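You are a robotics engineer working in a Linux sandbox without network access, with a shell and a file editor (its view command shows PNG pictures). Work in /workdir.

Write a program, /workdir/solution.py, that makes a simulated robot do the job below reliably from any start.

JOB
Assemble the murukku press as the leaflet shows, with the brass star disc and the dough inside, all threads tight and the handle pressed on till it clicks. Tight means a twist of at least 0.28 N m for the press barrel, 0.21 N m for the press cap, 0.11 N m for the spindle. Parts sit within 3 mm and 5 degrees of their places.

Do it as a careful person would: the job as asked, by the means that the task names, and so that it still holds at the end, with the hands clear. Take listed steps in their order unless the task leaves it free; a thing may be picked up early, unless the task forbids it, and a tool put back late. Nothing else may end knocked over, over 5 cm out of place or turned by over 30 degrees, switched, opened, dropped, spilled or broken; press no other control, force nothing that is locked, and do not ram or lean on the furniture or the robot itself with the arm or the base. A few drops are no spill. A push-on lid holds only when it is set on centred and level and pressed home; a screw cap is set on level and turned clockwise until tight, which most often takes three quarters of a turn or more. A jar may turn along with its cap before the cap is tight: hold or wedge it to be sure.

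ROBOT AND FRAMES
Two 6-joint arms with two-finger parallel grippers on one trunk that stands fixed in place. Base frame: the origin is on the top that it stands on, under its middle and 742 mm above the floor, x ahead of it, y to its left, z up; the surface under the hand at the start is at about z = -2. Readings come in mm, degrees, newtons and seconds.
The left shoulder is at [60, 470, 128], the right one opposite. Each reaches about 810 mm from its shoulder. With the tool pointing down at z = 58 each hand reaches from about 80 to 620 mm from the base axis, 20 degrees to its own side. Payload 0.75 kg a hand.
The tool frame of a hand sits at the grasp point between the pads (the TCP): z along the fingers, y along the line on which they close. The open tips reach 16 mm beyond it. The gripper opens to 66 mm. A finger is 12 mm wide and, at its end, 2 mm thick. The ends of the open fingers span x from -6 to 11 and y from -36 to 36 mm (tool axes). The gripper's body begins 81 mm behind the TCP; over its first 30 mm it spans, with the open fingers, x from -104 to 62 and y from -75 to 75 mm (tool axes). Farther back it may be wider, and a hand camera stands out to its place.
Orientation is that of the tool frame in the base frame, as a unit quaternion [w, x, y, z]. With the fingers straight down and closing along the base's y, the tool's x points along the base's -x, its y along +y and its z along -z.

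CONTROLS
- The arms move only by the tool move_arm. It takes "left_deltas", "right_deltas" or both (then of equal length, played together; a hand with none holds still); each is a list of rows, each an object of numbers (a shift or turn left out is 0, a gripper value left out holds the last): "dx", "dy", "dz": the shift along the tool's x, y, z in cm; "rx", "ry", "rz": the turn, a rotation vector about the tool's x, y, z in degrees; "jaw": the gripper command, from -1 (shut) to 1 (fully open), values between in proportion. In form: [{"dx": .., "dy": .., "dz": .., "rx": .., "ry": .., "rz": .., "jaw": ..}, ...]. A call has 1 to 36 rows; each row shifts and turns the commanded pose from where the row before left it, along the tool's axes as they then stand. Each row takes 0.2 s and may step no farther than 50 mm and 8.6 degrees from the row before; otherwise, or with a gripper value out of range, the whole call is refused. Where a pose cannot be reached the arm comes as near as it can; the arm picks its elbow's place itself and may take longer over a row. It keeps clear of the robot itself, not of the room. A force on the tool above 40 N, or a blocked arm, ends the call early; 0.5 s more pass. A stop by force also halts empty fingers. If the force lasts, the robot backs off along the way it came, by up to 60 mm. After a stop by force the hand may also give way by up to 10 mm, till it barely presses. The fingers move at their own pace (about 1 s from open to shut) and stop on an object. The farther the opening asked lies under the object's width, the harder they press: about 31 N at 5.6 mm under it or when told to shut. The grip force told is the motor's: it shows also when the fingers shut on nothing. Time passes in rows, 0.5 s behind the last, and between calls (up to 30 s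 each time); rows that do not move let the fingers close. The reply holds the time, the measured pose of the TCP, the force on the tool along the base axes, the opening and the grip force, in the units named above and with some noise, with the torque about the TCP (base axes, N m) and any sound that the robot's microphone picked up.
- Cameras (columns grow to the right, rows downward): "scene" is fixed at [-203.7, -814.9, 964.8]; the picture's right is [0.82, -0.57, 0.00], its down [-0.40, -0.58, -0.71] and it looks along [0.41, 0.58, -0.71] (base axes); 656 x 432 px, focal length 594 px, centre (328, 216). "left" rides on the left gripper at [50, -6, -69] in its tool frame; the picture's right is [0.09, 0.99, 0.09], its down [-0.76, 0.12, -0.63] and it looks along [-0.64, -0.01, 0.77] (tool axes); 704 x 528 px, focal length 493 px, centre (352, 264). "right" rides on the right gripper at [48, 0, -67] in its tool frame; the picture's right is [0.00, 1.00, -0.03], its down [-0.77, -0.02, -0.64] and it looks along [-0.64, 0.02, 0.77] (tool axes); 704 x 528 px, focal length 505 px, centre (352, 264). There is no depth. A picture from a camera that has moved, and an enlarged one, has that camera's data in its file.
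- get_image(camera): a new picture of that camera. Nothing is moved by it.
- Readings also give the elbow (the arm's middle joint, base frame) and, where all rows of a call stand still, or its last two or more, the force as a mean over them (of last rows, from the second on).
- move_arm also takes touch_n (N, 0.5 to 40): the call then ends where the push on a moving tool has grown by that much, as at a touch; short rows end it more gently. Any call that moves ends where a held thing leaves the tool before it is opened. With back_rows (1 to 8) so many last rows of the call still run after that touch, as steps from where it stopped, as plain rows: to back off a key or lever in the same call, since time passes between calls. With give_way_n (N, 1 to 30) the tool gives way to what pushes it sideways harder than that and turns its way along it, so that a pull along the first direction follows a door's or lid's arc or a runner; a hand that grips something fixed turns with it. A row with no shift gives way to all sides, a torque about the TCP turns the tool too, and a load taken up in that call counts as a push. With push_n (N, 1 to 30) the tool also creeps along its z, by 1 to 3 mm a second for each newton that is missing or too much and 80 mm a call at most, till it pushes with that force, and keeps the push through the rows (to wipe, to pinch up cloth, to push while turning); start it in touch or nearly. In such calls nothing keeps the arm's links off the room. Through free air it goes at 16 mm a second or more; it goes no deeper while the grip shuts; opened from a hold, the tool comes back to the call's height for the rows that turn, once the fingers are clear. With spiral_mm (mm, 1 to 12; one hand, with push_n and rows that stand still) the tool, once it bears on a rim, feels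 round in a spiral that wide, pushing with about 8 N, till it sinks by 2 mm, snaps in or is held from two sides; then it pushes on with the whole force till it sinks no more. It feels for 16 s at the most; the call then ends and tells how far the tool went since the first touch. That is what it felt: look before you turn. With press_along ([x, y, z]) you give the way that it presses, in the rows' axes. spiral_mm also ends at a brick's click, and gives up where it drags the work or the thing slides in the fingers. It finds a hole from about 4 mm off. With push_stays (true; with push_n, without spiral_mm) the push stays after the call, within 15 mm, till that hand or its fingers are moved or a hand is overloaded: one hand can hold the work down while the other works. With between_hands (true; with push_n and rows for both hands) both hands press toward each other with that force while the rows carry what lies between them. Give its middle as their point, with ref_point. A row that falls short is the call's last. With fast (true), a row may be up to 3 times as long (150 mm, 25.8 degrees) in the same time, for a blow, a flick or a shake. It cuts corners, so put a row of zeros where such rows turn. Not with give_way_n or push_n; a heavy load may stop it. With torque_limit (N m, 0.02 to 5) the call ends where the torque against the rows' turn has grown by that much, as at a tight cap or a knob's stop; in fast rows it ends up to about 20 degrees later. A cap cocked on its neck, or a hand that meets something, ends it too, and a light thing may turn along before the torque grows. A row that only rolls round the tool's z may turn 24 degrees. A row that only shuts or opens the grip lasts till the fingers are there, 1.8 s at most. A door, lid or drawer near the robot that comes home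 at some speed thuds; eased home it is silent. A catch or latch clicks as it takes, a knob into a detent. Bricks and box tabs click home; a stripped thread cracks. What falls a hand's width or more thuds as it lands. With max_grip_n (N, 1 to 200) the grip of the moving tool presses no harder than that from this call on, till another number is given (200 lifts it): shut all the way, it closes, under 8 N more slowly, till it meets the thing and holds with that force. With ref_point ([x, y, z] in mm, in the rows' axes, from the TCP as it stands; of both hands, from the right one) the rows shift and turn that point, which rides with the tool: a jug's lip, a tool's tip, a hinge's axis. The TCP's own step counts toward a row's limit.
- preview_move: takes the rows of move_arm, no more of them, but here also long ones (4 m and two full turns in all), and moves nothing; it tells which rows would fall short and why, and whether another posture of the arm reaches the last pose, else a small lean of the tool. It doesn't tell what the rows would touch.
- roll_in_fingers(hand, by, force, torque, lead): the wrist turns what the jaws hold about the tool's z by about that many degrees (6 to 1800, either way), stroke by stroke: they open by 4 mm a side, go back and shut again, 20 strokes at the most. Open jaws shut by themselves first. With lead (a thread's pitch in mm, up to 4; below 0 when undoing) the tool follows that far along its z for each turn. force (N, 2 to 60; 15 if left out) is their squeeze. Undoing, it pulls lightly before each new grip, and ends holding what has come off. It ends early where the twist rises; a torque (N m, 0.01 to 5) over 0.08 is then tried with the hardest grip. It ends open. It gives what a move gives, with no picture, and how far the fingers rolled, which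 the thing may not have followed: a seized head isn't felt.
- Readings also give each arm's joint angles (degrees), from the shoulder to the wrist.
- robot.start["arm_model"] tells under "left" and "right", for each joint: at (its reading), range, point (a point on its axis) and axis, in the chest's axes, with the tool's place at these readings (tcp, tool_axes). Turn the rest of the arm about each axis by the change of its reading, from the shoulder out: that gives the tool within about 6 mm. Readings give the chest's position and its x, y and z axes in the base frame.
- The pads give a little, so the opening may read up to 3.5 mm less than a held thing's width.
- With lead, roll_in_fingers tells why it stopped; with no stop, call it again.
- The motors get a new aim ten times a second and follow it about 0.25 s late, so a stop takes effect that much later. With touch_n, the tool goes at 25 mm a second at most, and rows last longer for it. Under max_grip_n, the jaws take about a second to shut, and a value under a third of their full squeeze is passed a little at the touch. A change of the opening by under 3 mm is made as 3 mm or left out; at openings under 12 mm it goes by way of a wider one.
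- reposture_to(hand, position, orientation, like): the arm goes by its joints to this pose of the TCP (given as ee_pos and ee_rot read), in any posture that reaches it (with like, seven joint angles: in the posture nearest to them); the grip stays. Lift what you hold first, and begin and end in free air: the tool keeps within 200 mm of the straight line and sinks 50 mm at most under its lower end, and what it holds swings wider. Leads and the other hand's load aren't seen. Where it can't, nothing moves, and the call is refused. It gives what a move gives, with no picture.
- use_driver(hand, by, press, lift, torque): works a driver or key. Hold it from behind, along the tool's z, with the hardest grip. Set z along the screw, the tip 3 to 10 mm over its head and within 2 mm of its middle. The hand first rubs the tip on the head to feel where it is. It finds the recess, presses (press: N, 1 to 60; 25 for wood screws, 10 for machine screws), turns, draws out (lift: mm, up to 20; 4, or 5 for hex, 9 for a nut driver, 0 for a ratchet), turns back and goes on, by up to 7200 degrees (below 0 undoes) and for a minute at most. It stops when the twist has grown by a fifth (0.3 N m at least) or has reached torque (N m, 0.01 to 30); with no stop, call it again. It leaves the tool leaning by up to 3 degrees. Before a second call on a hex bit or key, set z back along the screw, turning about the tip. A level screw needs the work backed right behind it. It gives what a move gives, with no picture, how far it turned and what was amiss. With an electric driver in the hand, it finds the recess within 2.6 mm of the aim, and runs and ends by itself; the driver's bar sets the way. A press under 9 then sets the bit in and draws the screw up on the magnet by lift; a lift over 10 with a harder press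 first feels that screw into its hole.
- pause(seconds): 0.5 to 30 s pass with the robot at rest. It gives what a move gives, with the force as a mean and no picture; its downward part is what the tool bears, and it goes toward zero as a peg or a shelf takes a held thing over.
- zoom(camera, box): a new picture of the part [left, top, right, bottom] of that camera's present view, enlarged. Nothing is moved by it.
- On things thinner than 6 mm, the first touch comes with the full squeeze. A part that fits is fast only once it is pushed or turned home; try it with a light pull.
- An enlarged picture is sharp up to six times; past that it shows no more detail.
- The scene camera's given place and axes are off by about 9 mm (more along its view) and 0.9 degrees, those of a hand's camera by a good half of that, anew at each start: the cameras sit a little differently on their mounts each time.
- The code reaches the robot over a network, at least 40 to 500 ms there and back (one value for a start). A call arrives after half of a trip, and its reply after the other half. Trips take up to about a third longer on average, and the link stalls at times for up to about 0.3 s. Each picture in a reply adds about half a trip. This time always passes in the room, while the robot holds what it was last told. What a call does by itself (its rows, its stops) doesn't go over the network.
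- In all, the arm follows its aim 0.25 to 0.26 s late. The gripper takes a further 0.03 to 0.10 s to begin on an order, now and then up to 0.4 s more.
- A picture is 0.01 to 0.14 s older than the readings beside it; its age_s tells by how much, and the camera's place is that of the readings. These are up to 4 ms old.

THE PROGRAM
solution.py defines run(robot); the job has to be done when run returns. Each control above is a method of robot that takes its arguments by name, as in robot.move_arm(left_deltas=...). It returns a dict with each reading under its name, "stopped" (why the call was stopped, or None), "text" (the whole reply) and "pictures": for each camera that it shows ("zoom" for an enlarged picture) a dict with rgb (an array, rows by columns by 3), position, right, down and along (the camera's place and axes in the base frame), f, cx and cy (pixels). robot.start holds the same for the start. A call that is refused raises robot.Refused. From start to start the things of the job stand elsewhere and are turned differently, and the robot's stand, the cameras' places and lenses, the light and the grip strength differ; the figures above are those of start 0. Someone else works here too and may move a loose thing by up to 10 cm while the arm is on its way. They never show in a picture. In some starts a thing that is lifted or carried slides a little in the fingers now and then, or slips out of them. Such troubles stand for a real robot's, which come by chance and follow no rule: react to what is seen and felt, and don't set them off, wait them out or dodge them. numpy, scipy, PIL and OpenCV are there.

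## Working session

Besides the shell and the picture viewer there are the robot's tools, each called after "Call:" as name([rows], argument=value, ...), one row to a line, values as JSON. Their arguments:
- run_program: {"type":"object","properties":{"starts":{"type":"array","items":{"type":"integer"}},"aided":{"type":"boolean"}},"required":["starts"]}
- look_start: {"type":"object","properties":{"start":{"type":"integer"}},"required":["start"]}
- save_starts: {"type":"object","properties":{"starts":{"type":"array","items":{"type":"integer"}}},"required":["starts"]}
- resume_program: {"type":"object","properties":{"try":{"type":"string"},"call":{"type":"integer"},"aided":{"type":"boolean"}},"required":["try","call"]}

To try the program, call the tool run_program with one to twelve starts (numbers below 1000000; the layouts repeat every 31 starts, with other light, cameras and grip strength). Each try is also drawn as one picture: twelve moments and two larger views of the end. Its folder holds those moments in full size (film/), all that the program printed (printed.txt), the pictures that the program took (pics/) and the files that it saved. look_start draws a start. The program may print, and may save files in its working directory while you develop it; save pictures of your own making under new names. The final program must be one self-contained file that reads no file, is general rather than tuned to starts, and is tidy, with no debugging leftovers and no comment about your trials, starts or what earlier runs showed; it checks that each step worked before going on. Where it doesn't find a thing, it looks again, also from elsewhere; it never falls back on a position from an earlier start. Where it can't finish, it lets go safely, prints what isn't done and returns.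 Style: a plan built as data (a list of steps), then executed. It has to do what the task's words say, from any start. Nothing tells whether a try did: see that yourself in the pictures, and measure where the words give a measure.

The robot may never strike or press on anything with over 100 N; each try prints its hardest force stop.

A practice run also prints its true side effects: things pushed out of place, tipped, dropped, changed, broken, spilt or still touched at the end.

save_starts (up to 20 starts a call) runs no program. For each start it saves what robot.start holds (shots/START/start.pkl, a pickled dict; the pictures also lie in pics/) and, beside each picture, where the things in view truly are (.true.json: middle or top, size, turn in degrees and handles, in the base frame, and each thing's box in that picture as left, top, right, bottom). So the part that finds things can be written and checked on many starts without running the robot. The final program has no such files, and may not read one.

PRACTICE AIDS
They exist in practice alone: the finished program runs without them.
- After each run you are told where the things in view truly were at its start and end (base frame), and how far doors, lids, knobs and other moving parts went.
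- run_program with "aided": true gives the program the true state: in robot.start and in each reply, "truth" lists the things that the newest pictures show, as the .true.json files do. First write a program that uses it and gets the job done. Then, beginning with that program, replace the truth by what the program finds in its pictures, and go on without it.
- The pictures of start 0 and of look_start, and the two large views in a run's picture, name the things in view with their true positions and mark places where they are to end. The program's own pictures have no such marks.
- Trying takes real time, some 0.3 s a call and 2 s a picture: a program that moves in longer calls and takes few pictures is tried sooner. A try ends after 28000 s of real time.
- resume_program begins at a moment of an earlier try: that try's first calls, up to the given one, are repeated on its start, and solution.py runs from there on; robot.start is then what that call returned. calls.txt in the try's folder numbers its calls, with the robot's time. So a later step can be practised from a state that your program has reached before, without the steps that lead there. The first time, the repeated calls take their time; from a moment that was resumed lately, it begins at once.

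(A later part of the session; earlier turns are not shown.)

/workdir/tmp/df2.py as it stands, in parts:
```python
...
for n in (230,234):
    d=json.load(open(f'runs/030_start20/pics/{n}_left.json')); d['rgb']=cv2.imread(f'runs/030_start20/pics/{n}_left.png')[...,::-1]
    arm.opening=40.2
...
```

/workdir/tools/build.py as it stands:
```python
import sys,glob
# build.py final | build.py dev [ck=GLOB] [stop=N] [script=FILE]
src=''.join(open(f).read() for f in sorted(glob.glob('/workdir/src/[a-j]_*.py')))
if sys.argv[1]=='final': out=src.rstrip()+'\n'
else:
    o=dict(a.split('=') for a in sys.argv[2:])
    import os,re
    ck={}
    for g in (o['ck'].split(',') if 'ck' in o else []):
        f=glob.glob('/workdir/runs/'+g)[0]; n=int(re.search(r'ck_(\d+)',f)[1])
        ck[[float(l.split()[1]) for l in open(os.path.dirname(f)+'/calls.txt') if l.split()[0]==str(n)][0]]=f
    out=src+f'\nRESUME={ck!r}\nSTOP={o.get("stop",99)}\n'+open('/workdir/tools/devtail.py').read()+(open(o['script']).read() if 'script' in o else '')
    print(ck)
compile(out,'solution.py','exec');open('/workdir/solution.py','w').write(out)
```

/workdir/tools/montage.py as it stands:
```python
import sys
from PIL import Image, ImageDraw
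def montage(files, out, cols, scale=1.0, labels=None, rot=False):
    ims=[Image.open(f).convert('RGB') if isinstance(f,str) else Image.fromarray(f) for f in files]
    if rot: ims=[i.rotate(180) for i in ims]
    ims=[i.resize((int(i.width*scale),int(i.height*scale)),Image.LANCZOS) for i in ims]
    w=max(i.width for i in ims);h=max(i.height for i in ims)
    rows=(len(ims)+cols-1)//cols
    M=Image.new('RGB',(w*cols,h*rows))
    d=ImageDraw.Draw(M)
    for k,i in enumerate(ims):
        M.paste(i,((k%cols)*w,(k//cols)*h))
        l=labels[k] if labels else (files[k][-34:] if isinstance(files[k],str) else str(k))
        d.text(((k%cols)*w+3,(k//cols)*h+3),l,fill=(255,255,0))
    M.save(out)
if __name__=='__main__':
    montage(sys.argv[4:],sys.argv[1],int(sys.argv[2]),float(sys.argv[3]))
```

Call:
run_program(starts=[51,52,53,54,55,56,57,58,59,60,61,62])

```text
start 51: the program ran to its end; ended at 1252 s after 625 calls; force stops 0; side effects: none; picture: runs/055_start51/film.png
truly, at the start (base frame, mm): press tripod middle [369.0, -39.0, 40.0], turned -173.0 degrees; star disc middle [200.0, 182.0, 12.0], turned 109.0 degrees; dough roll middle [347.0, 267.0, 33.0], turned 6.0 degrees; piston middle [210.0, -281.0, 15.0], turned -173.0 degrees; press barrel middle [345.0, 200.0, 48.0], turned -9.0 degrees; press cap middle [371.0, -246.0, 17.0], turned -65.0 degrees; spindle middle [389.0, -354.0, 55.0], turned 156.0 degrees; wooden handle middle [253.0, -386.0, 12.0], turned 179.0 degrees; disc tray middle [268.0, 235.0, 4.0], turned -84.0 degrees; noodle disc middle [189.0, 274.0, 12.0], turned -84.0 degrees; murukku press leaflet middle [560.0, -99.0, 131.0], turned -87.0 degrees; spindle tray middle [300.0, -309.0, 16.0], turned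 -81.0 degrees
truly, at the end (base frame, mm): press tripod middle [165.0, -94.0, 40.0], turned -120.0 degrees; dough roll middle [149.0, -88.0, 103.0], turned -40.0 degrees; press barrel middle [148.0, -84.0, 118.0], turned 14.0 degrees; press cap middle [148.0, -84.0, 171.0], turned 31.0 degrees; spindle middle [148.0, -84.0, 212.0], turned -39.0 degrees; wooden handle middle [148.0, -84.0, 262.0], turned -107.0 degrees; spindle tray middle [300.0, -309.0, 16.0], turned -81.0 degrees; noodle disc middle [189.0, 274.0, 12.0], turned -84.0 degrees; disc tray middle [268.0, 235.0, 4.0], turned -84.0 degrees; napkin middle [279.0, -629.0, 21.0], its own corners [[280.0, -610.0, -1.0], [269.0, -729.0, 6.0], [306.0, -744.0, -1.0], [355.0, -512.0, -1.0]], 30% lying open; murukku press leaflet middle [560.0, -99.0, 131.0], turned -87.0 degrees
stand the tripod within reach: the tripod has been moved
stand the tripod within reach: stopped in row 4 (right hand): the held thing left the tool; the commanded pose is now the measured one
set the spindle into the cap: stopped in row 5 (right hand): the held thing left the tool; the commanded pose is now the measured one
set the spindle into the cap: stopped in row 5 (right hand): the held thing left the tool; the commanded pose is now the measured one
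The press is assembled.

start 52: the program ran to its end; ended at 964 s after 596 calls; force stops 1, the hardest at 40 N; side effects: none; picture: runs/055_start52/film.png
truly, at the start (base frame, mm): press tripod middle [193.0, -42.0, 33.0], turned -177.0 degrees; star disc middle [139.0, 171.0, 5.0], turned 108.0 degrees; dough roll middle [265.0, 300.0, 26.0], turned -147.0 degrees; piston middle [220.0, -190.0, 8.0], turned -148.0 degrees; press barrel middle [286.0, 201.0, 41.0], turned -132.0 degrees; press cap middle [363.0, -175.0, 10.0], turned -73.0 degrees; spindle middle [375.0, -285.0, 48.0], turned 98.0 degrees; wooden handle middle [251.0, -320.0, 5.0], turned 167.0 degrees; murukku press leaflet middle [516.0, 29.0, 124.0], turned -80.0 degrees; disc tray middle [201.0, 236.0, -3.0], turned -81.0 degrees; spindle tray middle [285.0, -242.0, 9.0], turned -79.0 degrees; noodle disc middle [120.0, 274.0, 5.0], turned -81.0 degrees
truly, at the end (base frame, mm): press tripod middle [142.0, -106.0, 33.0], turned 146.0 degrees; dough roll middle [153.0, -89.0, 96.0], turned -134.0 degrees; press barrel middle [153.0, -90.0, 111.0], turned -45.0 degrees; press cap middle [153.0, -90.0, 164.0], turned 137.0 degrees; spindle middle [153.0, -90.0, 206.0], turned 8.0 degrees; wooden handle middle [153.0, -90.0, 256.0], turned -104.0 degrees; spindle tray middle [285.0, -242.0, 9.0], turned -79.0 degrees; disc tray middle [201.0, 236.0, -3.0], turned -81.0 degrees; noodle disc middle [120.0, 274.0, 5.0], turned -81.0 degrees; napkin middle [319.0, -528.0, 14.0], its own corners [[316.0, -509.0, -8.0], [325.0, -628.0, -1.0], [364.0, -638.0, -8.0], [374.0, -400.0, -8.0]], 30% lying open; murukku press leaflet middle [516.0, 29.0, 124.0], turned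 -80.0 degrees
screw the barrel tight: stopped in row 9 (right hand): the force on the tool passed its limit at 40 N (the readings are from after the stop); the commanded pose is now the measured one
The press is assembled.

start 53: the program ran to its end; ended at 1087 s after 553 calls; force stops 0; side effects: none; picture: runs/055_start53/film.png
truly, at the start (base frame, mm): press tripod middle [382.0, -92.0, 40.0], turned -153.0 degrees; star disc middle [186.0, 140.0, 12.0], turned 111.0 degrees; dough roll middle [278.0, 287.0, 34.0], turned -40.0 degrees; piston middle [291.0, -304.0, 16.0], turned -90.0 degrees; press barrel middle [309.0, 194.0, 48.0], turned 116.0 degrees; press cap middle [454.0, -249.0, 18.0], turned -21.0 degrees; spindle middle [471.0, -390.0, 56.0], turned 17.0 degrees; wooden handle middle [339.0, -394.0, 13.0], turned -161.0 degrees; disc tray middle [242.0, 215.0, 5.0], turned -74.0 degrees; spindle tray middle [381.0, -330.0, 17.0], turned -75.0 degrees; noodle disc middle [157.0, 245.0, 12.0], turned -74.0 degrees; murukku press leaflet middle [566.0, 29.0, 132.0], turned -77.0 degrees
truly, at the end (base frame, mm): press tripod middle [157.0, -99.0, 40.0], turned -125.0 degrees; dough roll middle [140.0, -88.0, 103.0], turned -77.0 degrees; piston middle [141.0, -89.0, 147.0], turned -48.0 degrees; press barrel middle [141.0, -88.0, 118.0], turned 16.0 degrees; press cap middle [141.0, -88.0, 170.0], turned -16.0 degrees; spindle middle [471.0, -390.0, 56.0], turned 17.0 degrees; wooden handle middle [339.0, -394.0, 13.0], turned -161.0 degrees; spindle tray middle [381.0, -330.0, 17.0], turned -75.0 degrees; disc tray middle [242.0, 215.0, 5.0], turned -74.0 degrees; noodle disc middle [157.0, 245.0, 12.0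], turned -74.0 degrees; napkin middle [429.0, -626.0, 22.0], its own corners [[425.0, -608.0, 0.0], [442.0, -726.0, 8.0], [482.0, -732.0, 0.0], [475.0, -495.0, 0.0]], 30% lying open; murukku press leaflet middle [566.0, 29.0, 132.0], turned -77.0 degrees
set the spindle into the cap: the spindle is not to be seen
set the spindle into the cap: the spindle is not to be seen
set the spindle into the cap: the spindle is not to be seen
set the spindle into the cap: the spindle is not to be seen
set the spindle into the cap: the spindle is not to be seen
set the spindle into the cap: the spindle is not to be seen
Not done: set the spindle into the cap; screw the spindle tight; set the handle on the spindle; press the handle on till it clicks; take the hands clear

start 54: the program ran to its end; ended at 1261 s after 643 calls; force stops 0; side effects: none; picture: runs/055_start54/film.png
truly, at the start (base frame, mm): press tripod middle [329.0, -37.0, 35.0], turned -134.0 degrees; star disc middle [198.0, 196.0, 9.0], turned -116.0 degrees; dough roll middle [334.0, 249.0, 29.0], turned -90.0 degrees; piston middle [220.0, -272.0, 12.0], turned -38.0 degrees; press barrel middle [302.0, 180.0, 43.0], turned -163.0 degrees; press cap middle [363.0, -266.0, 13.0], turned 21.0 degrees; spindle middle [374.0, -360.0, 49.0], turned 115.0 degrees; wooden handle middle [252.0, -366.0, 9.0], turned -175.0 degrees; disc tray middle [273.0, 228.0, 1.0], turned -103.0 degrees; noodle disc middle [220.0, 291.0, 9.0], turned -103.0 degrees; spindle tray middle [293.0, -311.0, 13.0], turned -85.0 degrees; murukku press leaflet middle [551.0, 0.0, 128.0], turned -89.0 degrees
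truly, at the end (base frame, mm): press tripod middle [181.0, -83.0, 35.0], turned -106.0 degrees; dough roll middle [164.0, -78.0, 95.0], turned -129.0 degrees; press barrel middle [164.0, -78.0, 109.0], turned 32.0 degrees; press cap middle [164.0, -78.0, 159.0], turned -109.0 degrees; spindle middle [164.0, -78.0, 198.0], turned 6.0 degrees; wooden handle middle [164.0, -78.0, 245.0], turned -103.0 degrees; spindle tray middle [293.0, -311.0, 13.0], turned -85.0 degrees; noodle disc middle [220.0, 291.0, 9.0], turned -103.0 degrees; disc tray middle [273.0, 228.0, 1.0], turned -103.0 degrees; napkin middle [274.0, -625.0, 18.0], its own corners [[275.0, -606.0, -4.0], [264.0, -725.0, 4.0], [301.0, -741.0, -4.0], [349.0, -508.0, -4.0]], 30% lying open; murukku press leaflet middle [551.0, 0.0, 128.0], turned -89.0 degrees
stand the tripod within reach: the tripod has been moved
set the barrel into the ring: stopped in row 7 (left hand): the held thing left the tool; the commanded pose is now the measured one
set the cap on the barrel: stopped in row 7 (right hand): the held thing left the tool; the commanded pose is now the measured one
The press is assembled.

start 55: the program ran to its end; ended at 1067 s after 592 calls; force stops 0; side effects: none; picture: runs/055_start55/film.png
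truly, at the start (base frame, mm): press tripod middle [361.0, -44.0, 29.0], turned -178.0 degrees; star disc middle [317.0, 146.0, 4.0], turned -94.0 degrees; dough roll middle [440.0, 276.0, 24.0], turned -44.0 degrees; piston middle [251.0, -286.0, 7.0], turned 31.0 degrees; press barrel middle [444.0, 189.0, 38.0], turned 0.0 degrees; press cap middle [416.0, -289.0, 8.0], turned 27.0 degrees; spindle middle [391.0, -403.0, 44.0], turned 27.0 degrees; wooden handle middle [276.0, -365.0, 4.0], turned 165.0 degrees; noodle disc middle [294.0, 243.0, 4.0], turned -77.0 degrees; disc tray middle [374.0, 212.0, -3.0], turned -77.0 degrees; spindle tray middle [333.0, -322.0, 8.0], turned -95.0 degrees; murukku press leaflet middle [626.0, -70.0, 123.0], turned -96.0 degrees
truly, at the end (base frame, mm): press tripod middle [180.0, -89.0, 29.0], turned -112.0 degrees; star disc middle [163.0, -84.0, 59.0], turned -130.0 degrees; dough roll middle [164.0, -83.0, 89.0], turned -90.0 degrees; press barrel middle [163.0, -83.0, 103.0], turned -156.0 degrees; press cap middle [163.0, -83.0, 153.0], turned 1.0 degrees; spindle middle [163.0, -83.0, 192.0], turned -67.0 degrees; wooden handle middle [163.0, -83.0, 238.0], turned -106.0 degrees; spindle tray middle [333.0, -322.0, 8.0], turned -95.0 degrees; noodle disc middle [294.0, 243.0, 4.0], turned -77.0 degrees; disc tray middle [374.0, 212.0, -3.0], turned -77.0 degrees; napkin middle [266.0, -620.0, 13.0], its own corners [[269.0, -602.0, -9.0], [244.0, -718.0, -1.0], [279.0, -739.0, -9.0], [356.0, -514.0, -9.0]], 30% lying open; murukku press leaflet middle [626.0, -70.0, 123.0], turned -96.0 degrees
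set the cap on the barrel: the cap does not find its place on the barrel
set the cap on the barrel: the cap does not find its place on the barrel
The press is assembled.

start 56: the program ran to its end; ended at 1175 s after 617 calls; force stops 0; side effects: none; picture: runs/055_start56/film.png
truly, at the start (base frame, mm): press tripod middle [327.0, -80.0, 31.0], turned -118.0 degrees; star disc middle [196.0, 195.0, 7.0], turned -119.0 degrees; dough roll middle [298.0, 304.0, 25.0], turned -24.0 degrees; piston middle [230.0, -290.0, 8.0], turned 143.0 degrees; press barrel middle [333.0, 202.0, 39.0], turned -7.0 degrees; press cap middle [376.0, -298.0, 10.0], turned -157.0 degrees; spindle middle [365.0, -402.0, 45.0], turned -21.0 degrees; wooden handle middle [240.0, -387.0, 5.0], turned 178.0 degrees; murukku press leaflet middle [558.0, 3.0, 125.0], turned -85.0 degrees; disc tray middle [260.0, 245.0, -1.0], turned -83.0 degrees; spindle tray middle [303.0, -326.0, 9.0], turned -94.0 degrees; noodle disc middle [187.0, 284.0, 7.0], turned -83.0 degrees
truly, at the end (base frame, mm): press tripod middle [182.0, -91.0, 31.0], turned -126.0 degrees; dough roll middle [171.0, -80.0, 88.0], turned -117.0 degrees; press barrel middle [168.0, -80.0, 102.0], turned -17.0 degrees; press cap middle [168.0, -80.0, 151.0], turned -21.0 degrees; spindle middle [168.0, -80.0, 187.0], turned -156.0 degrees; wooden handle middle [168.0, -80.0, 233.0], turned -104.0 degrees; spindle tray middle [303.0, -326.0, 9.0], turned -94.0 degrees; noodle disc middle [187.0, 284.0, 7.0], turned -83.0 degrees; disc tray middle [260.0, 245.0, -1.0], turned -83.0 degrees; napkin middle [312.0, -590.0, 16.0], its own corners [[311.0, -571.0, -7.0], [309.0, -691.0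, 1.0], [347.0, -704.0, -7.0], [379.0, -468.0, -7.0]], 30% lying open; murukku press leaflet middle [558.0, 3.0, 125.0], turned -85.0 degrees
The press is assembled.

start 57: the program ran to its end; ended at 1468 s after 692 calls; force stops 0; side effects: none; picture: runs/055_start57/film.png
truly, at the start (base frame, mm): press tripod middle [281.0, -96.0, 33.0], turned 74.0 degrees; star disc middle [235.0, 158.0, 11.0], turned -66.0 degrees; dough roll middle [313.0, 301.0, 28.0], turned -179.0 degrees; piston middle [288.0, -303.0, 12.0], turned -118.0 degrees; press barrel middle [333.0, 226.0, 41.0], turned 61.0 degrees; press cap middle [394.0, -353.0, 14.0], turned -121.0 degrees; spindle middle [412.0, -410.0, 47.0], turned 20.0 degrees; wooden handle middle [317.0, -407.0, 10.0], turned 135.0 degrees; disc tray middle [274.0, 232.0, 4.0], turned -62.0 degrees; noodle disc middle [189.0, 243.0, 11.0], turned -62.0 degrees; murukku press leaflet middle [575.0, -32.0, 130.0], turned -82.0 degrees; spindle tray middle [348.0, -379.0, 13.0], turned -93.0 degrees
truly, at the end (base frame, mm): press tripod middle [158.0, -83.0, 33.0], turned 116.0 degrees; dough roll middle [171.0, -77.0, 87.0], turned 124.0 degrees; piston middle [173.0, -77.0, 123.0], turned -93.0 degrees; press barrel middle [172.0, -76.0, 101.0], turned 172.0 degrees; press cap middle [172.0, -76.0, 146.0], turned -146.0 degrees; spindle middle [172.0, -76.0, 180.0], turned 165.0 degrees; wooden handle middle [317.0, -407.0, 10.0], turned 135.0 degrees; spindle tray middle [348.0, -379.0, 13.0], turned -93.0 degrees; disc tray middle [275.0, 234.0, 4.0], turned -62.0 degrees; noodle disc middle [190.0, 246.0, 11.0], turned -62.0 degrees; napkin middle [360.0, -625.0, 20.0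], its own corners [[358.0, -607.0, -2.0], [362.0, -726.0, 6.0], [401.0, -737.0, -2.0], [420.0, -500.0, -2.0]], 30% lying open; murukku press leaflet middle [575.0, -32.0, 130.0], turned -82.0 degrees
screw the spindle tight: stopped in row 1 (right hand): the held thing left the tool; the commanded pose is now the measured one
screw the spindle tight: the spindle has been moved
screw the spindle tight: the spindle has been moved
screw the spindle tight: the spindle has been moved
screw the spindle tight: the spindle has been moved
screw the spindle tight: the spindle has been moved
Not done: screw the spindle tight; set the handle on the spindle; press the handle on till it clicks; take the hands clear

start 58: the program ran to its end; ended at 1124 s after 598 calls; force stops 0; side effects: none; picture: runs/055_start58/film.png
truly, at the start (base frame, mm): press tripod middle [355.0, -61.0, 36.0], turned 1.0 degrees; star disc middle [184.0, 109.0, 10.0], turned 122.0 degrees; dough roll middle [246.0, 257.0, 31.0], turned 106.0 degrees; piston middle [263.0, -279.0, 13.0], turned -135.0 degrees; press barrel middle [286.0, 152.0, 45.0], turned 159.0 degrees; press cap middle [397.0, -267.0, 14.0], turned 32.0 degrees; spindle middle [422.0, -370.0, 52.0], turned -17.0 degrees; wooden handle middle [315.0, -358.0, 10.0], turned -91.0 degrees; disc tray middle [225.0, 179.0, 2.0], turned -66.0 degrees; spindle tray middle [338.0, -320.0, 14.0], turned -85.0 degrees; murukku press leaflet middle [548.0, -15.0, 129.0], turned -78.0 degrees; noodle disc middle [143.0, 200.0, 10.0], turned -66.0 degrees
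truly, at the end (base frame, mm): press tripod middle [154.0, -70.0, 36.0], turned 16.0 degrees; dough roll middle [159.0, -90.0, 98.0], turned 15.0 degrees; piston middle [160.0, -89.0, 141.0], turned -99.0 degrees; press barrel middle [159.0, -88.0, 113.0], turned -115.0 degrees; press cap middle [159.0, -88.0, 164.0], turned -103.0 degrees; spindle middle [159.0, -88.0, 205.0], turned -125.0 degrees; wooden handle middle [159.0, -88.0, 253.0], turned -104.0 degrees; spindle tray middle [338.0, -320.0, 14.0], turned -85.0 degrees; disc tray middle [225.0, 180.0, 2.0], turned -67.0 degrees; noodle disc middle [143.0, 202.0, 10.0], turned -67.0 degrees; napkin middle [375.0, -634.0, 19.0], its own corners [[372.0, -615.0, -3.0], [384.0, -734.0, 4.0], [423.0, -742.0, -3.0], [427.0, -505.0, -3.0]], 30% lying open; murukku press leaflet middle [548.0, -15.0, 129.0], turned -78.0 degrees
lay the piston on the dough: stopped in row 12 (right hand): the held thing left the tool; the commanded pose is now the measured one
set the cap on the barrel: stopped in row 7 (right hand): the held thing left the tool; the commanded pose is now the measured one
The press is assembled.

start 59: the program ran to its end; ended at 1119 s after 559 calls; force stops 0; side effects: none; picture: runs/055_start59/film.png
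truly, at the start (base frame, mm): press tripod middle [352.0, -25.0, 40.0], turned -10.0 degrees; star disc middle [254.0, 177.0, 12.0], turned 95.0 degrees; dough roll middle [373.0, 271.0, 34.0], turned -42.0 degrees; piston middle [210.0, -236.0, 16.0], turned 107.0 degrees; press barrel middle [402.0, 165.0, 48.0], turned 23.0 degrees; press cap middle [365.0, -276.0, 18.0], turned -6.0 degrees; spindle middle [378.0, -369.0, 56.0], turned 134.0 degrees; wooden handle middle [266.0, -345.0, 13.0], turned -15.0 degrees; disc tray middle [325.0, 223.0, 5.0], turned -91.0 degrees; noodle disc middle [256.0, 275.0, 12.0], turned -91.0 degrees; spindle tray middle [303.0, -304.0, 17.0], turned -95.0 degrees; murukku press leaflet middle [583.0, -61.0, 131.0], turned -88.0 degrees
truly, at the end (base frame, mm): press tripod middle [145.0, -74.0, 40.0], turned 13.0 degrees; star disc middle [150.0, -93.0, 71.0], turned 65.0 degrees; dough roll middle [150.0, -92.0, 104.0], turned -94.0 degrees; press barrel middle [150.0, -93.0, 118.0], turned 109.0 degrees; press cap middle [150.0, -93.0, 171.0], turned -172.0 degrees; spindle middle [150.0, -93.0, 213.0], turned -17.0 degrees; wooden handle middle [150.0, -93.0, 262.0], turned 76.0 degrees; spindle tray middle [303.0, -304.0, 17.0], turned -95.0 degrees; noodle disc middle [256.0, 275.0, 12.0], turned -91.0 degrees; disc tray middle [325.0, 223.0, 5.0], turned -91.0 degrees; napkin middle [304.0, -599.0, 22.0], its own corners [[305.0, -580.0, -1.0], [295.0, -699.0, 7.0], [332.0, -715.0, -1.0], [379.0, -482.0, -1.0]], 30% lying open; murukku press leaflet middle [583.0, -61.0, 131.0], turned -88.0 degrees
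The press is assembled.

start 60: the program ran to its end; ended at 1934 s after 1245 calls; force stops 0; side effects: none; picture: runs/055_start60/film.png
truly, at the start (base frame, mm): press tripod middle [309.0, -99.0, 38.0], turned 154.0 degrees; star disc middle [299.0, 147.0, 9.0], turned 55.0 degrees; dough roll middle [432.0, 253.0, 31.0], turned 145.0 degrees; piston middle [213.0, -340.0, 14.0], turned -101.0 degrees; press barrel middle [434.0, 123.0, 46.0], turned 147.0 degrees; press cap middle [370.0, -290.0, 15.0], turned -39.0 degrees; spindle middle [432.0, -384.0, 53.0], turned 113.0 degrees; wooden handle middle [296.0, -410.0, 10.0], turned -170.0 degrees; disc tray middle [365.0, 196.0, 2.0], turned -94.0 degrees; noodle disc middle [303.0, 250.0, 9.0], turned -94.0 degrees; spindle tray middle [323.0, -362.0, 15.0], turned -76.0 degrees; murukku press leaflet middle [616.0, -141.0, 129.0], turned -89.0 degrees
truly, at the end (base frame, mm): press tripod middle [161.0, -101.0, 38.0], turned -132.0 degrees; dough roll middle [147.0, -88.0, 100.0], turned 90.0 degrees; press barrel middle [147.0, -88.0, 115.0], turned -174.0 degrees; press cap middle [147.0, -88.0, 168.0], turned 86.0 degrees; spindle middle [147.0, -88.0, 209.0], turned -161.0 degrees; wooden handle middle [327.0, -404.0, 10.0], turned -170.0 degrees; spindle tray middle [323.0, -362.0, 15.0], turned -76.0 degrees; noodle disc middle [303.0, 250.0, 9.0], turned -94.0 degrees; disc tray middle [365.0, 196.0, 2.0], turned -94.0 degrees; napkin middle [313.0, -673.0, 19.0], its own corners [[314.0, -654.0, -3.0], [299.0, -773.0, 5.0], [335.0, -790.0, -3.0], [392.0, -559.0, -3.0]], 30% lying open; murukku press leaflet middle [616.0, -141.0, 129.0], turned -89.0 degrees
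set the handle on the spindle: the handle does not find its place on the spindle
set the handle on the spindle: the handle does not find its place on the spindle
set the handle on the spindle: the handle does not find its place on the spindle
set the handle on the spindle: the handle does not find its place on the spindle
set the handle on the spindle: the handle does not find its place on the spindle
set the handle on the spindle: the handle does not find its place on the spindle
Not done: set the handle on the spindle; press the handle on till it clicks; take the hands clear

start 61: the program ran to its end; ended at 1009 s after 412 calls; force stops 0; side effects: none; picture: runs/055_start61/film.png
truly, at the start (base frame, mm): press tripod middle [305.0, -48.0, 40.0], turned 28.0 degrees; star disc middle [172.0, 153.0, 13.0], turned 104.0 degrees; dough roll middle [313.0, 256.0, 34.0], turned 109.0 degrees; piston middle [207.0, -270.0, 16.0], turned 137.0 degrees; press barrel middle [324.0, 155.0, 48.0], turned 176.0 degrees; press cap middle [365.0, -251.0, 18.0], turned -164.0 degrees; spindle middle [403.0, -367.0, 55.0], turned -121.0 degrees; wooden handle middle [263.0, -390.0, 13.0], turned 155.0 degrees; spindle tray middle [316.0, -320.0, 17.0], turned -82.0 degrees; disc tray middle [233.0, 211.0, 5.0], turned -81.0 degrees; noodle disc middle [153.0, 248.0, 13.0], turned -81.0 degrees; murukku press leaflet middle [552.0, -13.0, 132.0], turned -80.0 degrees
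truly, at the end (base frame, mm): press tripod middle [138.0, -72.0, 40.0], turned 26.0 degrees; dough roll middle [238.0, 175.0, 26.0], turned 109.0 degrees; piston middle [207.0, -270.0, 16.0], turned 137.0 degrees; press barrel middle [146.0, -89.0, 117.0], turned -35.0 degrees; press cap middle [365.0, -251.0, 18.0], turned -164.0 degrees; spindle middle [403.0, -367.0, 55.0], turned -121.0 degrees; wooden handle middle [263.0, -390.0, 13.0], turned 155.0 degrees; spindle tray middle [316.0, -320.0, 17.0], turned -82.0 degrees; disc tray middle [233.0, 211.0, 5.0], turned -81.0 degrees; noodle disc middle [153.0, 248.0, 13.0], turned -81.0 degrees; napkin middle [353.0, -624.0, 22.0], its own corners [[351.0, -605.0, 0.0], [358.0, -724.0, 7.0], [397.0, -734.0, 0.0], [410.0, -497.0, 0.0]], 30% lying open; murukku press leaflet middle [552.0, -13.0, 132.0], turned -80.0 degrees
stand the tripod within reach: stopped in row 6 (right hand): the held thing left the tool; the commanded pose is now the measured one
lay the star disc into the ring: stopped in row 5 (left hand): the held thing left the tool; the commanded pose is now the measured one
put the dough into the barrel: stopped in row 8 (left hand): the held thing left the tool; the commanded pose is now the measured one
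put the dough into the barrel: the dough is not to be seen
put the dough into the barrel: the dough is not to be seen
put the dough into the barrel: the dough is not to be seen
put the dough into the barrel: the dough is not to be seen
put the dough into the barrel: the dough is not to be seen
Not done: put the dough into the barrel; lay the piston on the dough; set the cap on the barrel; screw the cap tight; set the spindle into the cap; screw the spindle tight; set the handle on the spindle; press the handle on till it clicks; take the hands clear

start 62: the program ran to its end; ended at 957 s after 579 calls; force stops 0; side effects: none; picture: runs/055_start62/film.png
truly, at the start (base frame, mm): press tripod middle [327.0, -33.0, 33.0], turned -82.0 degrees; star disc middle [309.0, 180.0, 12.0], turned -117.0 degrees; dough roll middle [423.0, 260.0, 29.0], turned 95.0 degrees; piston middle [220.0, -301.0, 13.0], turned 76.0 degrees; press barrel middle [435.0, 183.0, 41.0], turned 63.0 degrees; press cap middle [393.0, -322.0, 14.0], turned 6.0 degrees; spindle middle [354.0, -408.0, 47.0], turned 29.0 degrees; wooden handle middle [257.0, -385.0, 10.0], turned 164.0 degrees; disc tray middle [379.0, 222.0, 4.0], turned -97.0 degrees; noodle disc middle [315.0, 280.0, 12.0], turned -97.0 degrees; murukku press leaflet middle [626.0, -109.0, 130.0], turned -94.0 degrees; spindle tray middle [303.0, -367.0, 13.0], turned -97.0 degrees
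truly, at the end (base frame, mm): press tripod middle [184.0, -75.0, 33.0], turned -115.0 degrees; dough roll middle [169.0, -69.0, 88.0], turned 36.0 degrees; press barrel middle [169.0, -68.0, 101.0], turned -160.0 degrees; press cap middle [169.0, -68.0, 146.0], turned -76.0 degrees; spindle middle [169.0, -68.0, 181.0], turned 54.0 degrees; wooden handle middle [169.0, -68.0, 224.0], turned -105.0 degrees; noodle disc middle [318.0, 283.0, 12.0], turned -98.0 degrees; spindle tray middle [303.0, -367.0, 13.0], turned -97.0 degrees; disc tray middle [382.0, 224.0, 4.0], turned -98.0 degrees; napkin middle [293.0, -615.0, 21.0], its own corners [[296.0, -596.0, -2.0], [274.0, -713.0, 6.0], [309.0, -732.0, -2.0], [380.0, -505.0, -2.0]], 30% lying open; murukku press leaflet middle [626.0, -109.0, 130.0], turned -94.0 degrees
lay the star disc into the ring: stopped in row 8 (left hand): the held thing left the tool; the commanded pose is now the measured one
The press is assembled.
```

```bash
cd /workdir && cat tools/pic.py; for s in 53 57 60 61; do echo $s $(ls runs/055_start$s/pics | grep png | sort -n | tail -12 | tr '\n' ' ') $(ls runs/055_start$s/pics | grep -c png); grep -c get_image runs/055_start$s/calls.txt; done; ls runs/055_start53/pics | grep png | sort -n | tr '\n' ' ' | sed 's/_right.png/r/g; s/_left.png/l/g'
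```

```text
import re,glob,sys,os
sys.path.insert(0,'/workdir/tools')
def pic(run,n):
    d=f'/workdir/runs/{run}/'
    calls=[int(m) for m in re.findall(r'#(\d+) (?:get_image|zoom)',open(d+'log.txt').read())]
    fs=sorted([f for f in glob.glob(d+'pics/*.png')],key=lambda f:int(os.path.basename(f).split('_')[0]))
    return fs[len(fs)-len(calls)+calls.index(n)]
if __name__=='__main__':
    from montage import montage
    from PIL import Image
    import numpy as np
    cols,scale,crop=int(sys.argv[1]),float(sys.argv[2]),eval(sys.argv[3])
    items=[a.split(':') for a in sys.argv[4:]]
    L=[(r,int(n)) for r,ns in items for n in ns.split(',')]
    ims=[np.array(Image.open(pic(r,n)).convert('RGB').crop(crop) if crop else Image.open(pic(r,n)).convert('RGB')) for r,n in L]
    montage(ims,'/workdir/tmp/m.png',cols,scale,[f'{r} #{n}' for r,n in L])
53 571_right.png 574_right.png 576_right.png 578_right.png 581_right.png 583_right.png 587_right.png 590_right.png 592_right.png 594_right.png 596_right.png 598_right.png 137
134
57 711_right.png 714_right.png 716_right.png 719_right.png 722_right.png 725_right.png 728_right.png 731_right.png 734_right.png 738_right.png 740_right.png 743_right.png 128
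125
60 1191_right.png 1193_right.png 1200_right.png 1212_right.png 1220_right.png 1229_right.png 1237_right.png 1248_right.png 1257_right.png 1270_right.png 1282_right.png 1291_right.png 185
182
61 433_left.png 436_left.png 438_left.png 440_left.png 442_left.png 445_left.png 447_left.png 449_left.png 451_left.png 453_left.png 455_left.png 457_left.png 118
115
000l 000r 000_scene.png 004l 006l 008l 011l 013l 015l 018l 020l 023l 025l 028l 032r 034r 037r 039r 042r 044r 046r 049r 051r 054r 056r 061l 064l 066l 069l 071l 074l 076l 079l 081l 086r 089r 091r 093r 096r 098r 100r 104r 106r 131r 135l 139l 141l 150l 152l 155l 157l 163r 167l 171l 173l 180l 184l 186l 189l 191l 193l 201l 203l 208r 212r 242r 262r 283r 302r 305l 308l 310l 318l 320l 327l 341l 349r 352r 355r 357r 359r 362r 364r 374r 376r 381r 388r 392r 394r 401r 403r 409r 411r 416r 419r 441r 462r 480r 499r 502r 505r 507r 510r 512r 514r 518r 521r 523r 525r 527r 529r 534r 537r 540r 542r 544r 546r 548r 552r 556r 558r 560r 562r 564r 568r 571r 574r 576r 578r 581r 583r 587r 590r 592r 594r 596r 598r 
```

```bash
cd /workdir && cat > tools/raw.py <<'EOF'
import sys,glob
sys.path.insert(0,'/workdir/tools')
from montage import montage
from PIL import Image
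import numpy as np
cols,scale=int(sys.argv[1]),float(sys.argv[2])
L=[(r,int(n)) for a in sys.argv[3:] for r,ns in [a.split(':')] for n in ns.split(',')]
montage([np.array(Image.open(glob.glob(f'/workdir/runs/{r}/pics/{n:03d}_*.png')[0]).convert('RGB').resize((704,528))) for r,n in L],'/workdir/tmp/m.png',cols,scale,[f'{r} {n}' for r,n in L])
EOF
python tools/raw.py 3 0.7 055_start53:502,505,507 055_start57:738,743 055_start60:1191,1291 055_start61:433,457
```

```text
(no output)
```

View /workdir/tmp/m.png

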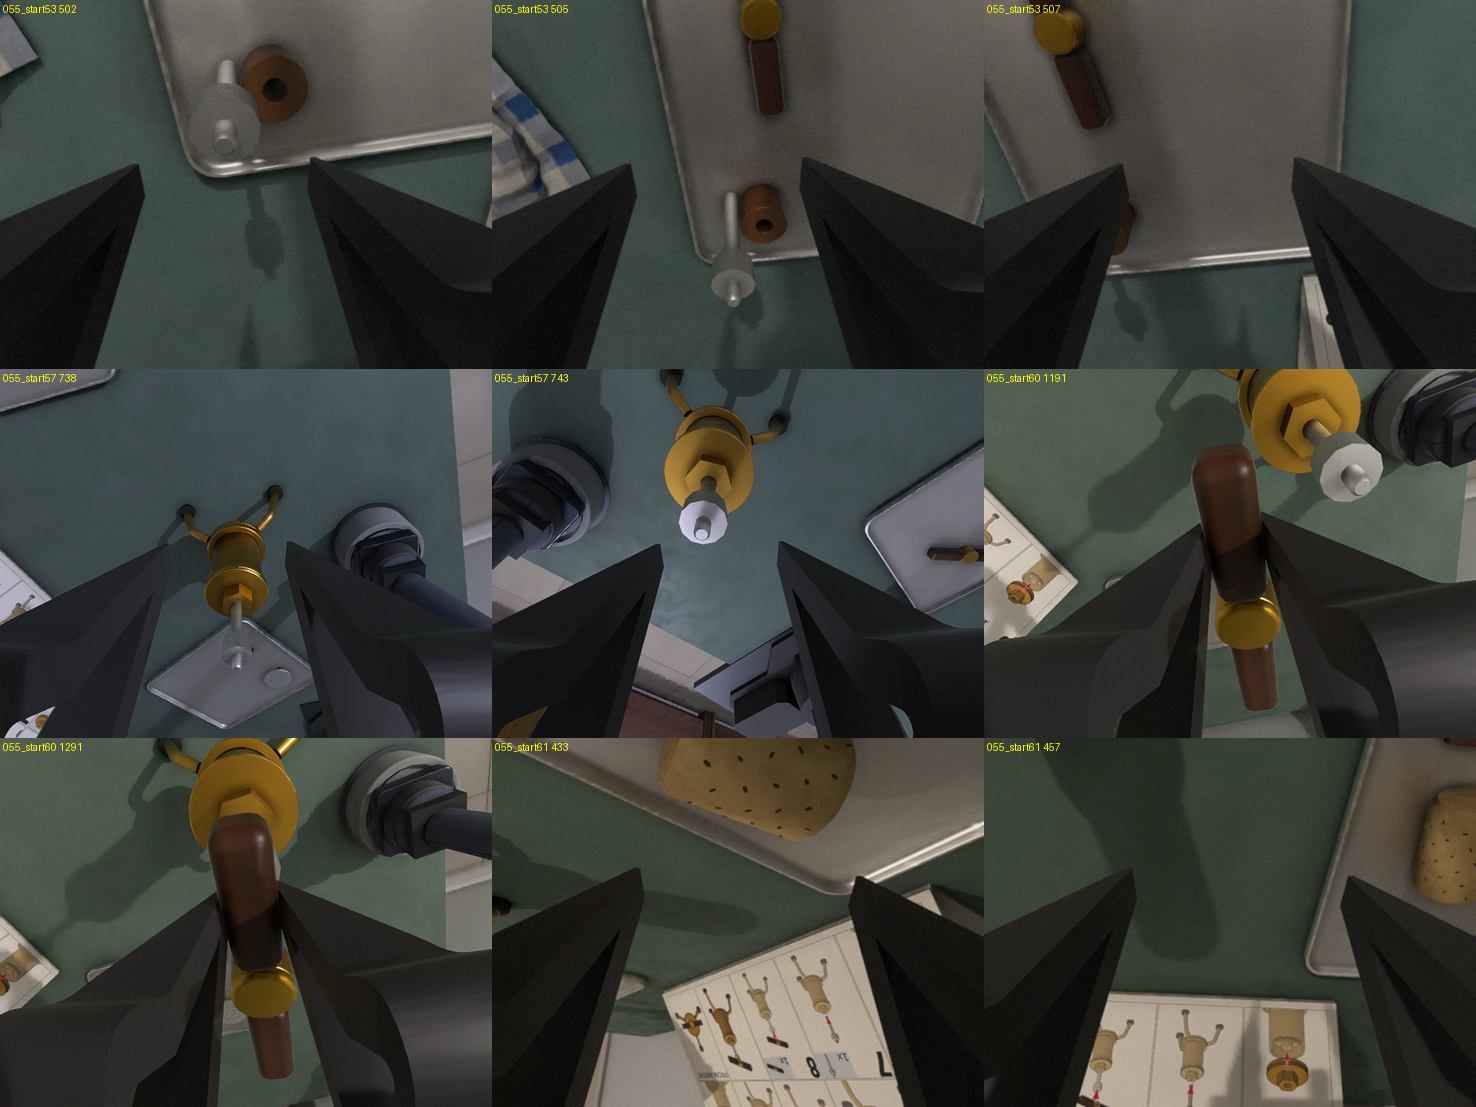

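```bash
cd /workdir && cp solution.py tmp/final_055.py && python tools/build.py dev
```

```text
{}
```

Call:
run_program(starts=[53,57,60,61,52], aided=true)

```text
start 53: the program ran to its end; ended at 1160 s after 635 calls; force stops 0; side effects: none; picture: runs/056_start53/film.png
truly, at the start (base frame, mm): press tripod middle [382.0, -92.0, 40.0], turned -153.0 degrees; star disc middle [186.0, 140.0, 12.0], turned 111.0 degrees; dough roll middle [278.0, 287.0, 34.0], turned -40.0 degrees; piston middle [291.0, -304.0, 16.0], turned -90.0 degrees; press barrel middle [309.0, 194.0, 48.0], turned 116.0 degrees; press cap middle [454.0, -249.0, 18.0], turned -21.0 degrees; spindle middle [471.0, -390.0, 56.0], turned 17.0 degrees; wooden handle middle [339.0, -394.0, 13.0], turned -161.0 degrees; disc tray middle [242.0, 215.0, 5.0], turned -74.0 degrees; spindle tray middle [381.0, -330.0, 17.0], turned -75.0 degrees; noodle disc middle [157.0, 245.0, 12.0], turned -74.0 degrees; murukku press leaflet middle [566.0, 29.0, 132.0], turned -77.0 degrees
truly, at the end (base frame, mm): press tripod middle [160.0, -99.0, 40.0], turned -124.0 degrees; dough roll middle [141.0, -90.0, 103.0], turned -80.0 degrees; piston middle [144.0, -87.0, 146.0], turned -53.0 degrees; press barrel middle [144.0, -88.0, 118.0], turned 8.0 degrees; press cap middle [144.0, -88.0, 170.0], turned -19.0 degrees; spindle middle [144.0, -88.0, 211.0], turned -40.0 degrees; wooden handle middle [144.0, -88.0, 260.0], turned -102.0 degrees; spindle tray middle [381.0, -330.0, 17.0], turned -75.0 degrees; disc tray middle [242.0, 215.0, 5.0], turned -74.0 degrees; noodle disc middle [157.0, 245.0, 12.0], turned -74.0 degrees; napkin middle [429.0, -626.0, 22.0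], its own corners [[425.0, -608.0, 0.0], [442.0, -726.0, 8.0], [482.0, -732.0, 0.0], [475.0, -495.0, 0.0]], 30% lying open; murukku press leaflet middle [566.0, 29.0, 132.0], turned -77.0 degrees
set the spindle into the cap: the spindle is not to be seen
ok 635 calls; real 1434 s

start 57: the program ran to its end; ended at 1307 s after 530 calls; force stops 0; side effects: press dough on the floor; picture: runs/056_start57/film.png
truly, at the start (base frame, mm): press tripod middle [281.0, -96.0, 33.0], turned 74.0 degrees; star disc middle [235.0, 158.0, 11.0], turned -66.0 degrees; dough roll middle [313.0, 301.0, 28.0], turned -179.0 degrees; piston middle [288.0, -303.0, 12.0], turned -118.0 degrees; press barrel middle [333.0, 226.0, 41.0], turned 61.0 degrees; press cap middle [394.0, -353.0, 14.0], turned -121.0 degrees; spindle middle [412.0, -410.0, 47.0], turned 20.0 degrees; wooden handle middle [317.0, -407.0, 10.0], turned 135.0 degrees; disc tray middle [274.0, 232.0, 4.0], turned -62.0 degrees; noodle disc middle [189.0, 243.0, 11.0], turned -62.0 degrees; murukku press leaflet middle [575.0, -32.0, 130.0], turned -82.0 degrees; spindle tray middle [348.0, -379.0, 13.0], turned -93.0 degrees
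truly, at the end (base frame, mm): press tripod middle [166.0, -90.0, 33.0], turned 131.0 degrees; dough roll middle [-239.0, -490.0, -723.0], turned -69.0 degrees; piston middle [288.0, -303.0, 12.0], turned -118.0 degrees; press barrel middle [179.0, -79.0, 101.0], turned 133.0 degrees; press cap middle [394.0, -353.0, 14.0], turned -121.0 degrees; spindle middle [412.0, -410.0, 47.0], turned 20.0 degrees; wooden handle middle [317.0, -407.0, 10.0], turned 135.0 degrees; spindle tray middle [348.0, -379.0, 13.0], turned -93.0 degrees; disc tray middle [274.0, 233.0, 4.0], turned -62.0 degrees; noodle disc middle [189.0, 245.0, 11.0], turned -62.0 degrees; napkin middle [360.0, -625.0, 20.0], its own corners [[358.0, -607.0, -2.0], [362.0, -726.0, 6.0], [401.0, -737.0, -2.0], [420.0, -500.0, -2.0]], 30% lying open; murukku press leaflet middle [575.0, -32.0, 130.0], turned -82.0 degrees
set the barrel into the ring: the barrel does not sit right
put the dough into the barrel: the press does not stay in its place
put the dough into the barrel: the dough is not to be seen
put the dough into the barrel: the dough is not to be seen
put the dough into the barrel: the dough is not to be seen
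put the dough into the barrel: the dough is not to be seen
put the dough into the barrel: the dough is not to be seen
Not done: put the dough into the barrel

start 60: the program ran to its end; ended at 896 s after 474 calls; force stops 0; side effects: none; picture: runs/056_start60/film.png
truly, at the start (base frame, mm): press tripod middle [309.0, -99.0, 38.0], turned 154.0 degrees; star disc middle [299.0, 147.0, 9.0], turned 55.0 degrees; dough roll middle [432.0, 253.0, 31.0], turned 145.0 degrees; piston middle [213.0, -340.0, 14.0], turned -101.0 degrees; press barrel middle [434.0, 123.0, 46.0], turned 147.0 degrees; press cap middle [370.0, -290.0, 15.0], turned -39.0 degrees; spindle middle [432.0, -384.0, 53.0], turned 113.0 degrees; wooden handle middle [296.0, -410.0, 10.0], turned -170.0 degrees; disc tray middle [365.0, 196.0, 2.0], turned -94.0 degrees; noodle disc middle [303.0, 250.0, 9.0], turned -94.0 degrees; spindle tray middle [323.0, -362.0, 15.0], turned -76.0 degrees; murukku press leaflet middle [616.0, -141.0, 129.0], turned -89.0 degrees
truly, at the end (base frame, mm): press tripod middle [154.0, -106.0, 38.0], turned -140.0 degrees; dough roll middle [143.0, -92.0, 101.0], turned 87.0 degrees; press barrel middle [142.0, -91.0, 115.0], turned 175.0 degrees; press cap middle [142.0, -91.0, 168.0], turned 85.0 degrees; spindle middle [432.0, -384.0, 53.0], turned 113.0 degrees; wooden handle middle [296.0, -410.0, 10.0], turned -170.0 degrees; spindle tray middle [323.0, -362.0, 15.0], turned -76.0 degrees; noodle disc middle [303.0, 250.0, 9.0], turned -94.0 degrees; disc tray middle [365.0, 196.0, 2.0], turned -94.0 degrees; napkin middle [313.0, -673.0, 19.0], its own corners [[314.0, -654.0, -3.0], [299.0, -773.0, 5.0], [335.0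, -790.0, -3.0], [392.0, -559.0, -3.0]], 30% lying open; murukku press leaflet middle [616.0, -141.0, 129.0], turned -89.0 degrees
set the spindle into the cap: the spindle has been moved
set the spindle into the cap: the spindle has been moved
set the spindle into the cap: the fingers have missed the spindle
set the spindle into the cap: the fingers have missed the spindle
set the spindle into the cap: the fingers have missed the spindle
set the spindle into the cap: the fingers have missed the spindle
Not done: set the spindle into the cap

start 61: the program ran to its end; ended at 1237 s after 645 calls; force stops 0; side effects: none; picture: runs/056_start61/film.png
truly, at the start (base frame, mm): press tripod middle [305.0, -48.0, 40.0], turned 28.0 degrees; star disc middle [172.0, 153.0, 13.0], turned 104.0 degrees; dough roll middle [313.0, 256.0, 34.0], turned 109.0 degrees; piston middle [207.0, -270.0, 16.0], turned 137.0 degrees; press barrel middle [324.0, 155.0, 48.0], turned 176.0 degrees; press cap middle [365.0, -251.0, 18.0], turned -164.0 degrees; spindle middle [403.0, -367.0, 55.0], turned -121.0 degrees; wooden handle middle [263.0, -390.0, 13.0], turned 155.0 degrees; spindle tray middle [316.0, -320.0, 17.0], turned -82.0 degrees; disc tray middle [233.0, 211.0, 5.0], turned -81.0 degrees; noodle disc middle [153.0, 248.0, 13.0], turned -81.0 degrees; murukku press leaflet middle [552.0, -13.0, 132.0], turned -80.0 degrees
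truly, at the end (base frame, mm): press tripod middle [142.0, -70.0, 40.0], turned 20.0 degrees; dough roll middle [147.0, -89.0, 102.0], turned 68.0 degrees; press barrel middle [148.0, -88.0, 117.0], turned -25.0 degrees; press cap middle [148.0, -88.0, 169.0], turned 17.0 degrees; spindle middle [148.0, -88.0, 209.0], turned -57.0 degrees; wooden handle middle [148.0, -88.0, 258.0], turned -103.0 degrees; spindle tray middle [316.0, -320.0, 17.0], turned -82.0 degrees; disc tray middle [233.0, 211.0, 5.0], turned -81.0 degrees; noodle disc middle [153.0, 248.0, 13.0], turned -81.0 degrees; napkin middle [353.0, -624.0, 22.0], its own corners [[351.0, -605.0, 0.0], [358.0, -724.0, 7.0], [397.0, -734.0, 0.0], [410.0, -497.0, 0.0]], 30% lying open; murukku press leaflet middle [552.0, -13.0, 132.0], turned -80.0 degrees
lay the star disc into the ring: stopped in row 9 (left hand): the held thing left the tool; the commanded pose is now the measure
ok 645 calls; real 1456 s

start 52: the program ran to its end; ended at 904 s after 564 calls; force stops 0; side effects: none; picture: runs/056_start52/film.png
truly, at the start (base frame, mm): press tripod middle [193.0, -42.0, 33.0], turned -177.0 degrees; star disc middle [139.0, 171.0, 5.0], turned 108.0 degrees; dough roll middle [265.0, 300.0, 26.0], turned -147.0 degrees; piston middle [220.0, -190.0, 8.0], turned -148.0 degrees; press barrel middle [286.0, 201.0, 41.0], turned -132.0 degrees; press cap middle [363.0, -175.0, 10.0], turned -73.0 degrees; spindle middle [375.0, -285.0, 48.0], turned 98.0 degrees; wooden handle middle [251.0, -320.0, 5.0], turned 167.0 degrees; murukku press leaflet middle [516.0, 29.0, 124.0], turned -80.0 degrees; disc tray middle [201.0, 236.0, -3.0], turned -81.0 degrees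; spindle tray middle [285.0, -242.0, 9.0], turned -79.0 degrees; noodle disc middle [120.0, 274.0, 5.0], turned -81.0 degrees
truly, at the end (base frame, mm): press tripod middle [129.0, -106.0, 33.0], turned 156.0 degrees; dough roll middle [138.0, -88.0, 96.0], turned -125.0 degrees; piston middle [138.0, -88.0, 140.0], turned -112.0 degrees; press barrel middle [137.0, -88.0, 111.0], turned -24.0 degrees; press cap middle [137.0, -88.0, 164.0], turned 144.0 degrees; spindle middle [137.0, -88.0, 206.0], turned 14.0 degrees; wooden handle middle [137.0, -88.0, 255.0], turned -102.0 degrees; spindle tray middle [285.0, -242.0, 9.0], turned -79.0 degrees; disc tray middle [201.0, 236.0, -3.0], turned -81.0 degrees; noodle disc middle [120.0, 274.0, 5.0], turned -81.0 degrees; napkin middle [319.0, -528.0, 14.0], its own corners [[316.0, -509.0, -8.0], [325.0, -628.0, -1.0], [364.0, -638.0, -8.0], [374.0, -400.0, -8.0]], 30% lying open; murukku press leaflet middle [516.0, 29.0, 124.0], turned -80.0 degrees
ok 564 calls; real 1113 s
```

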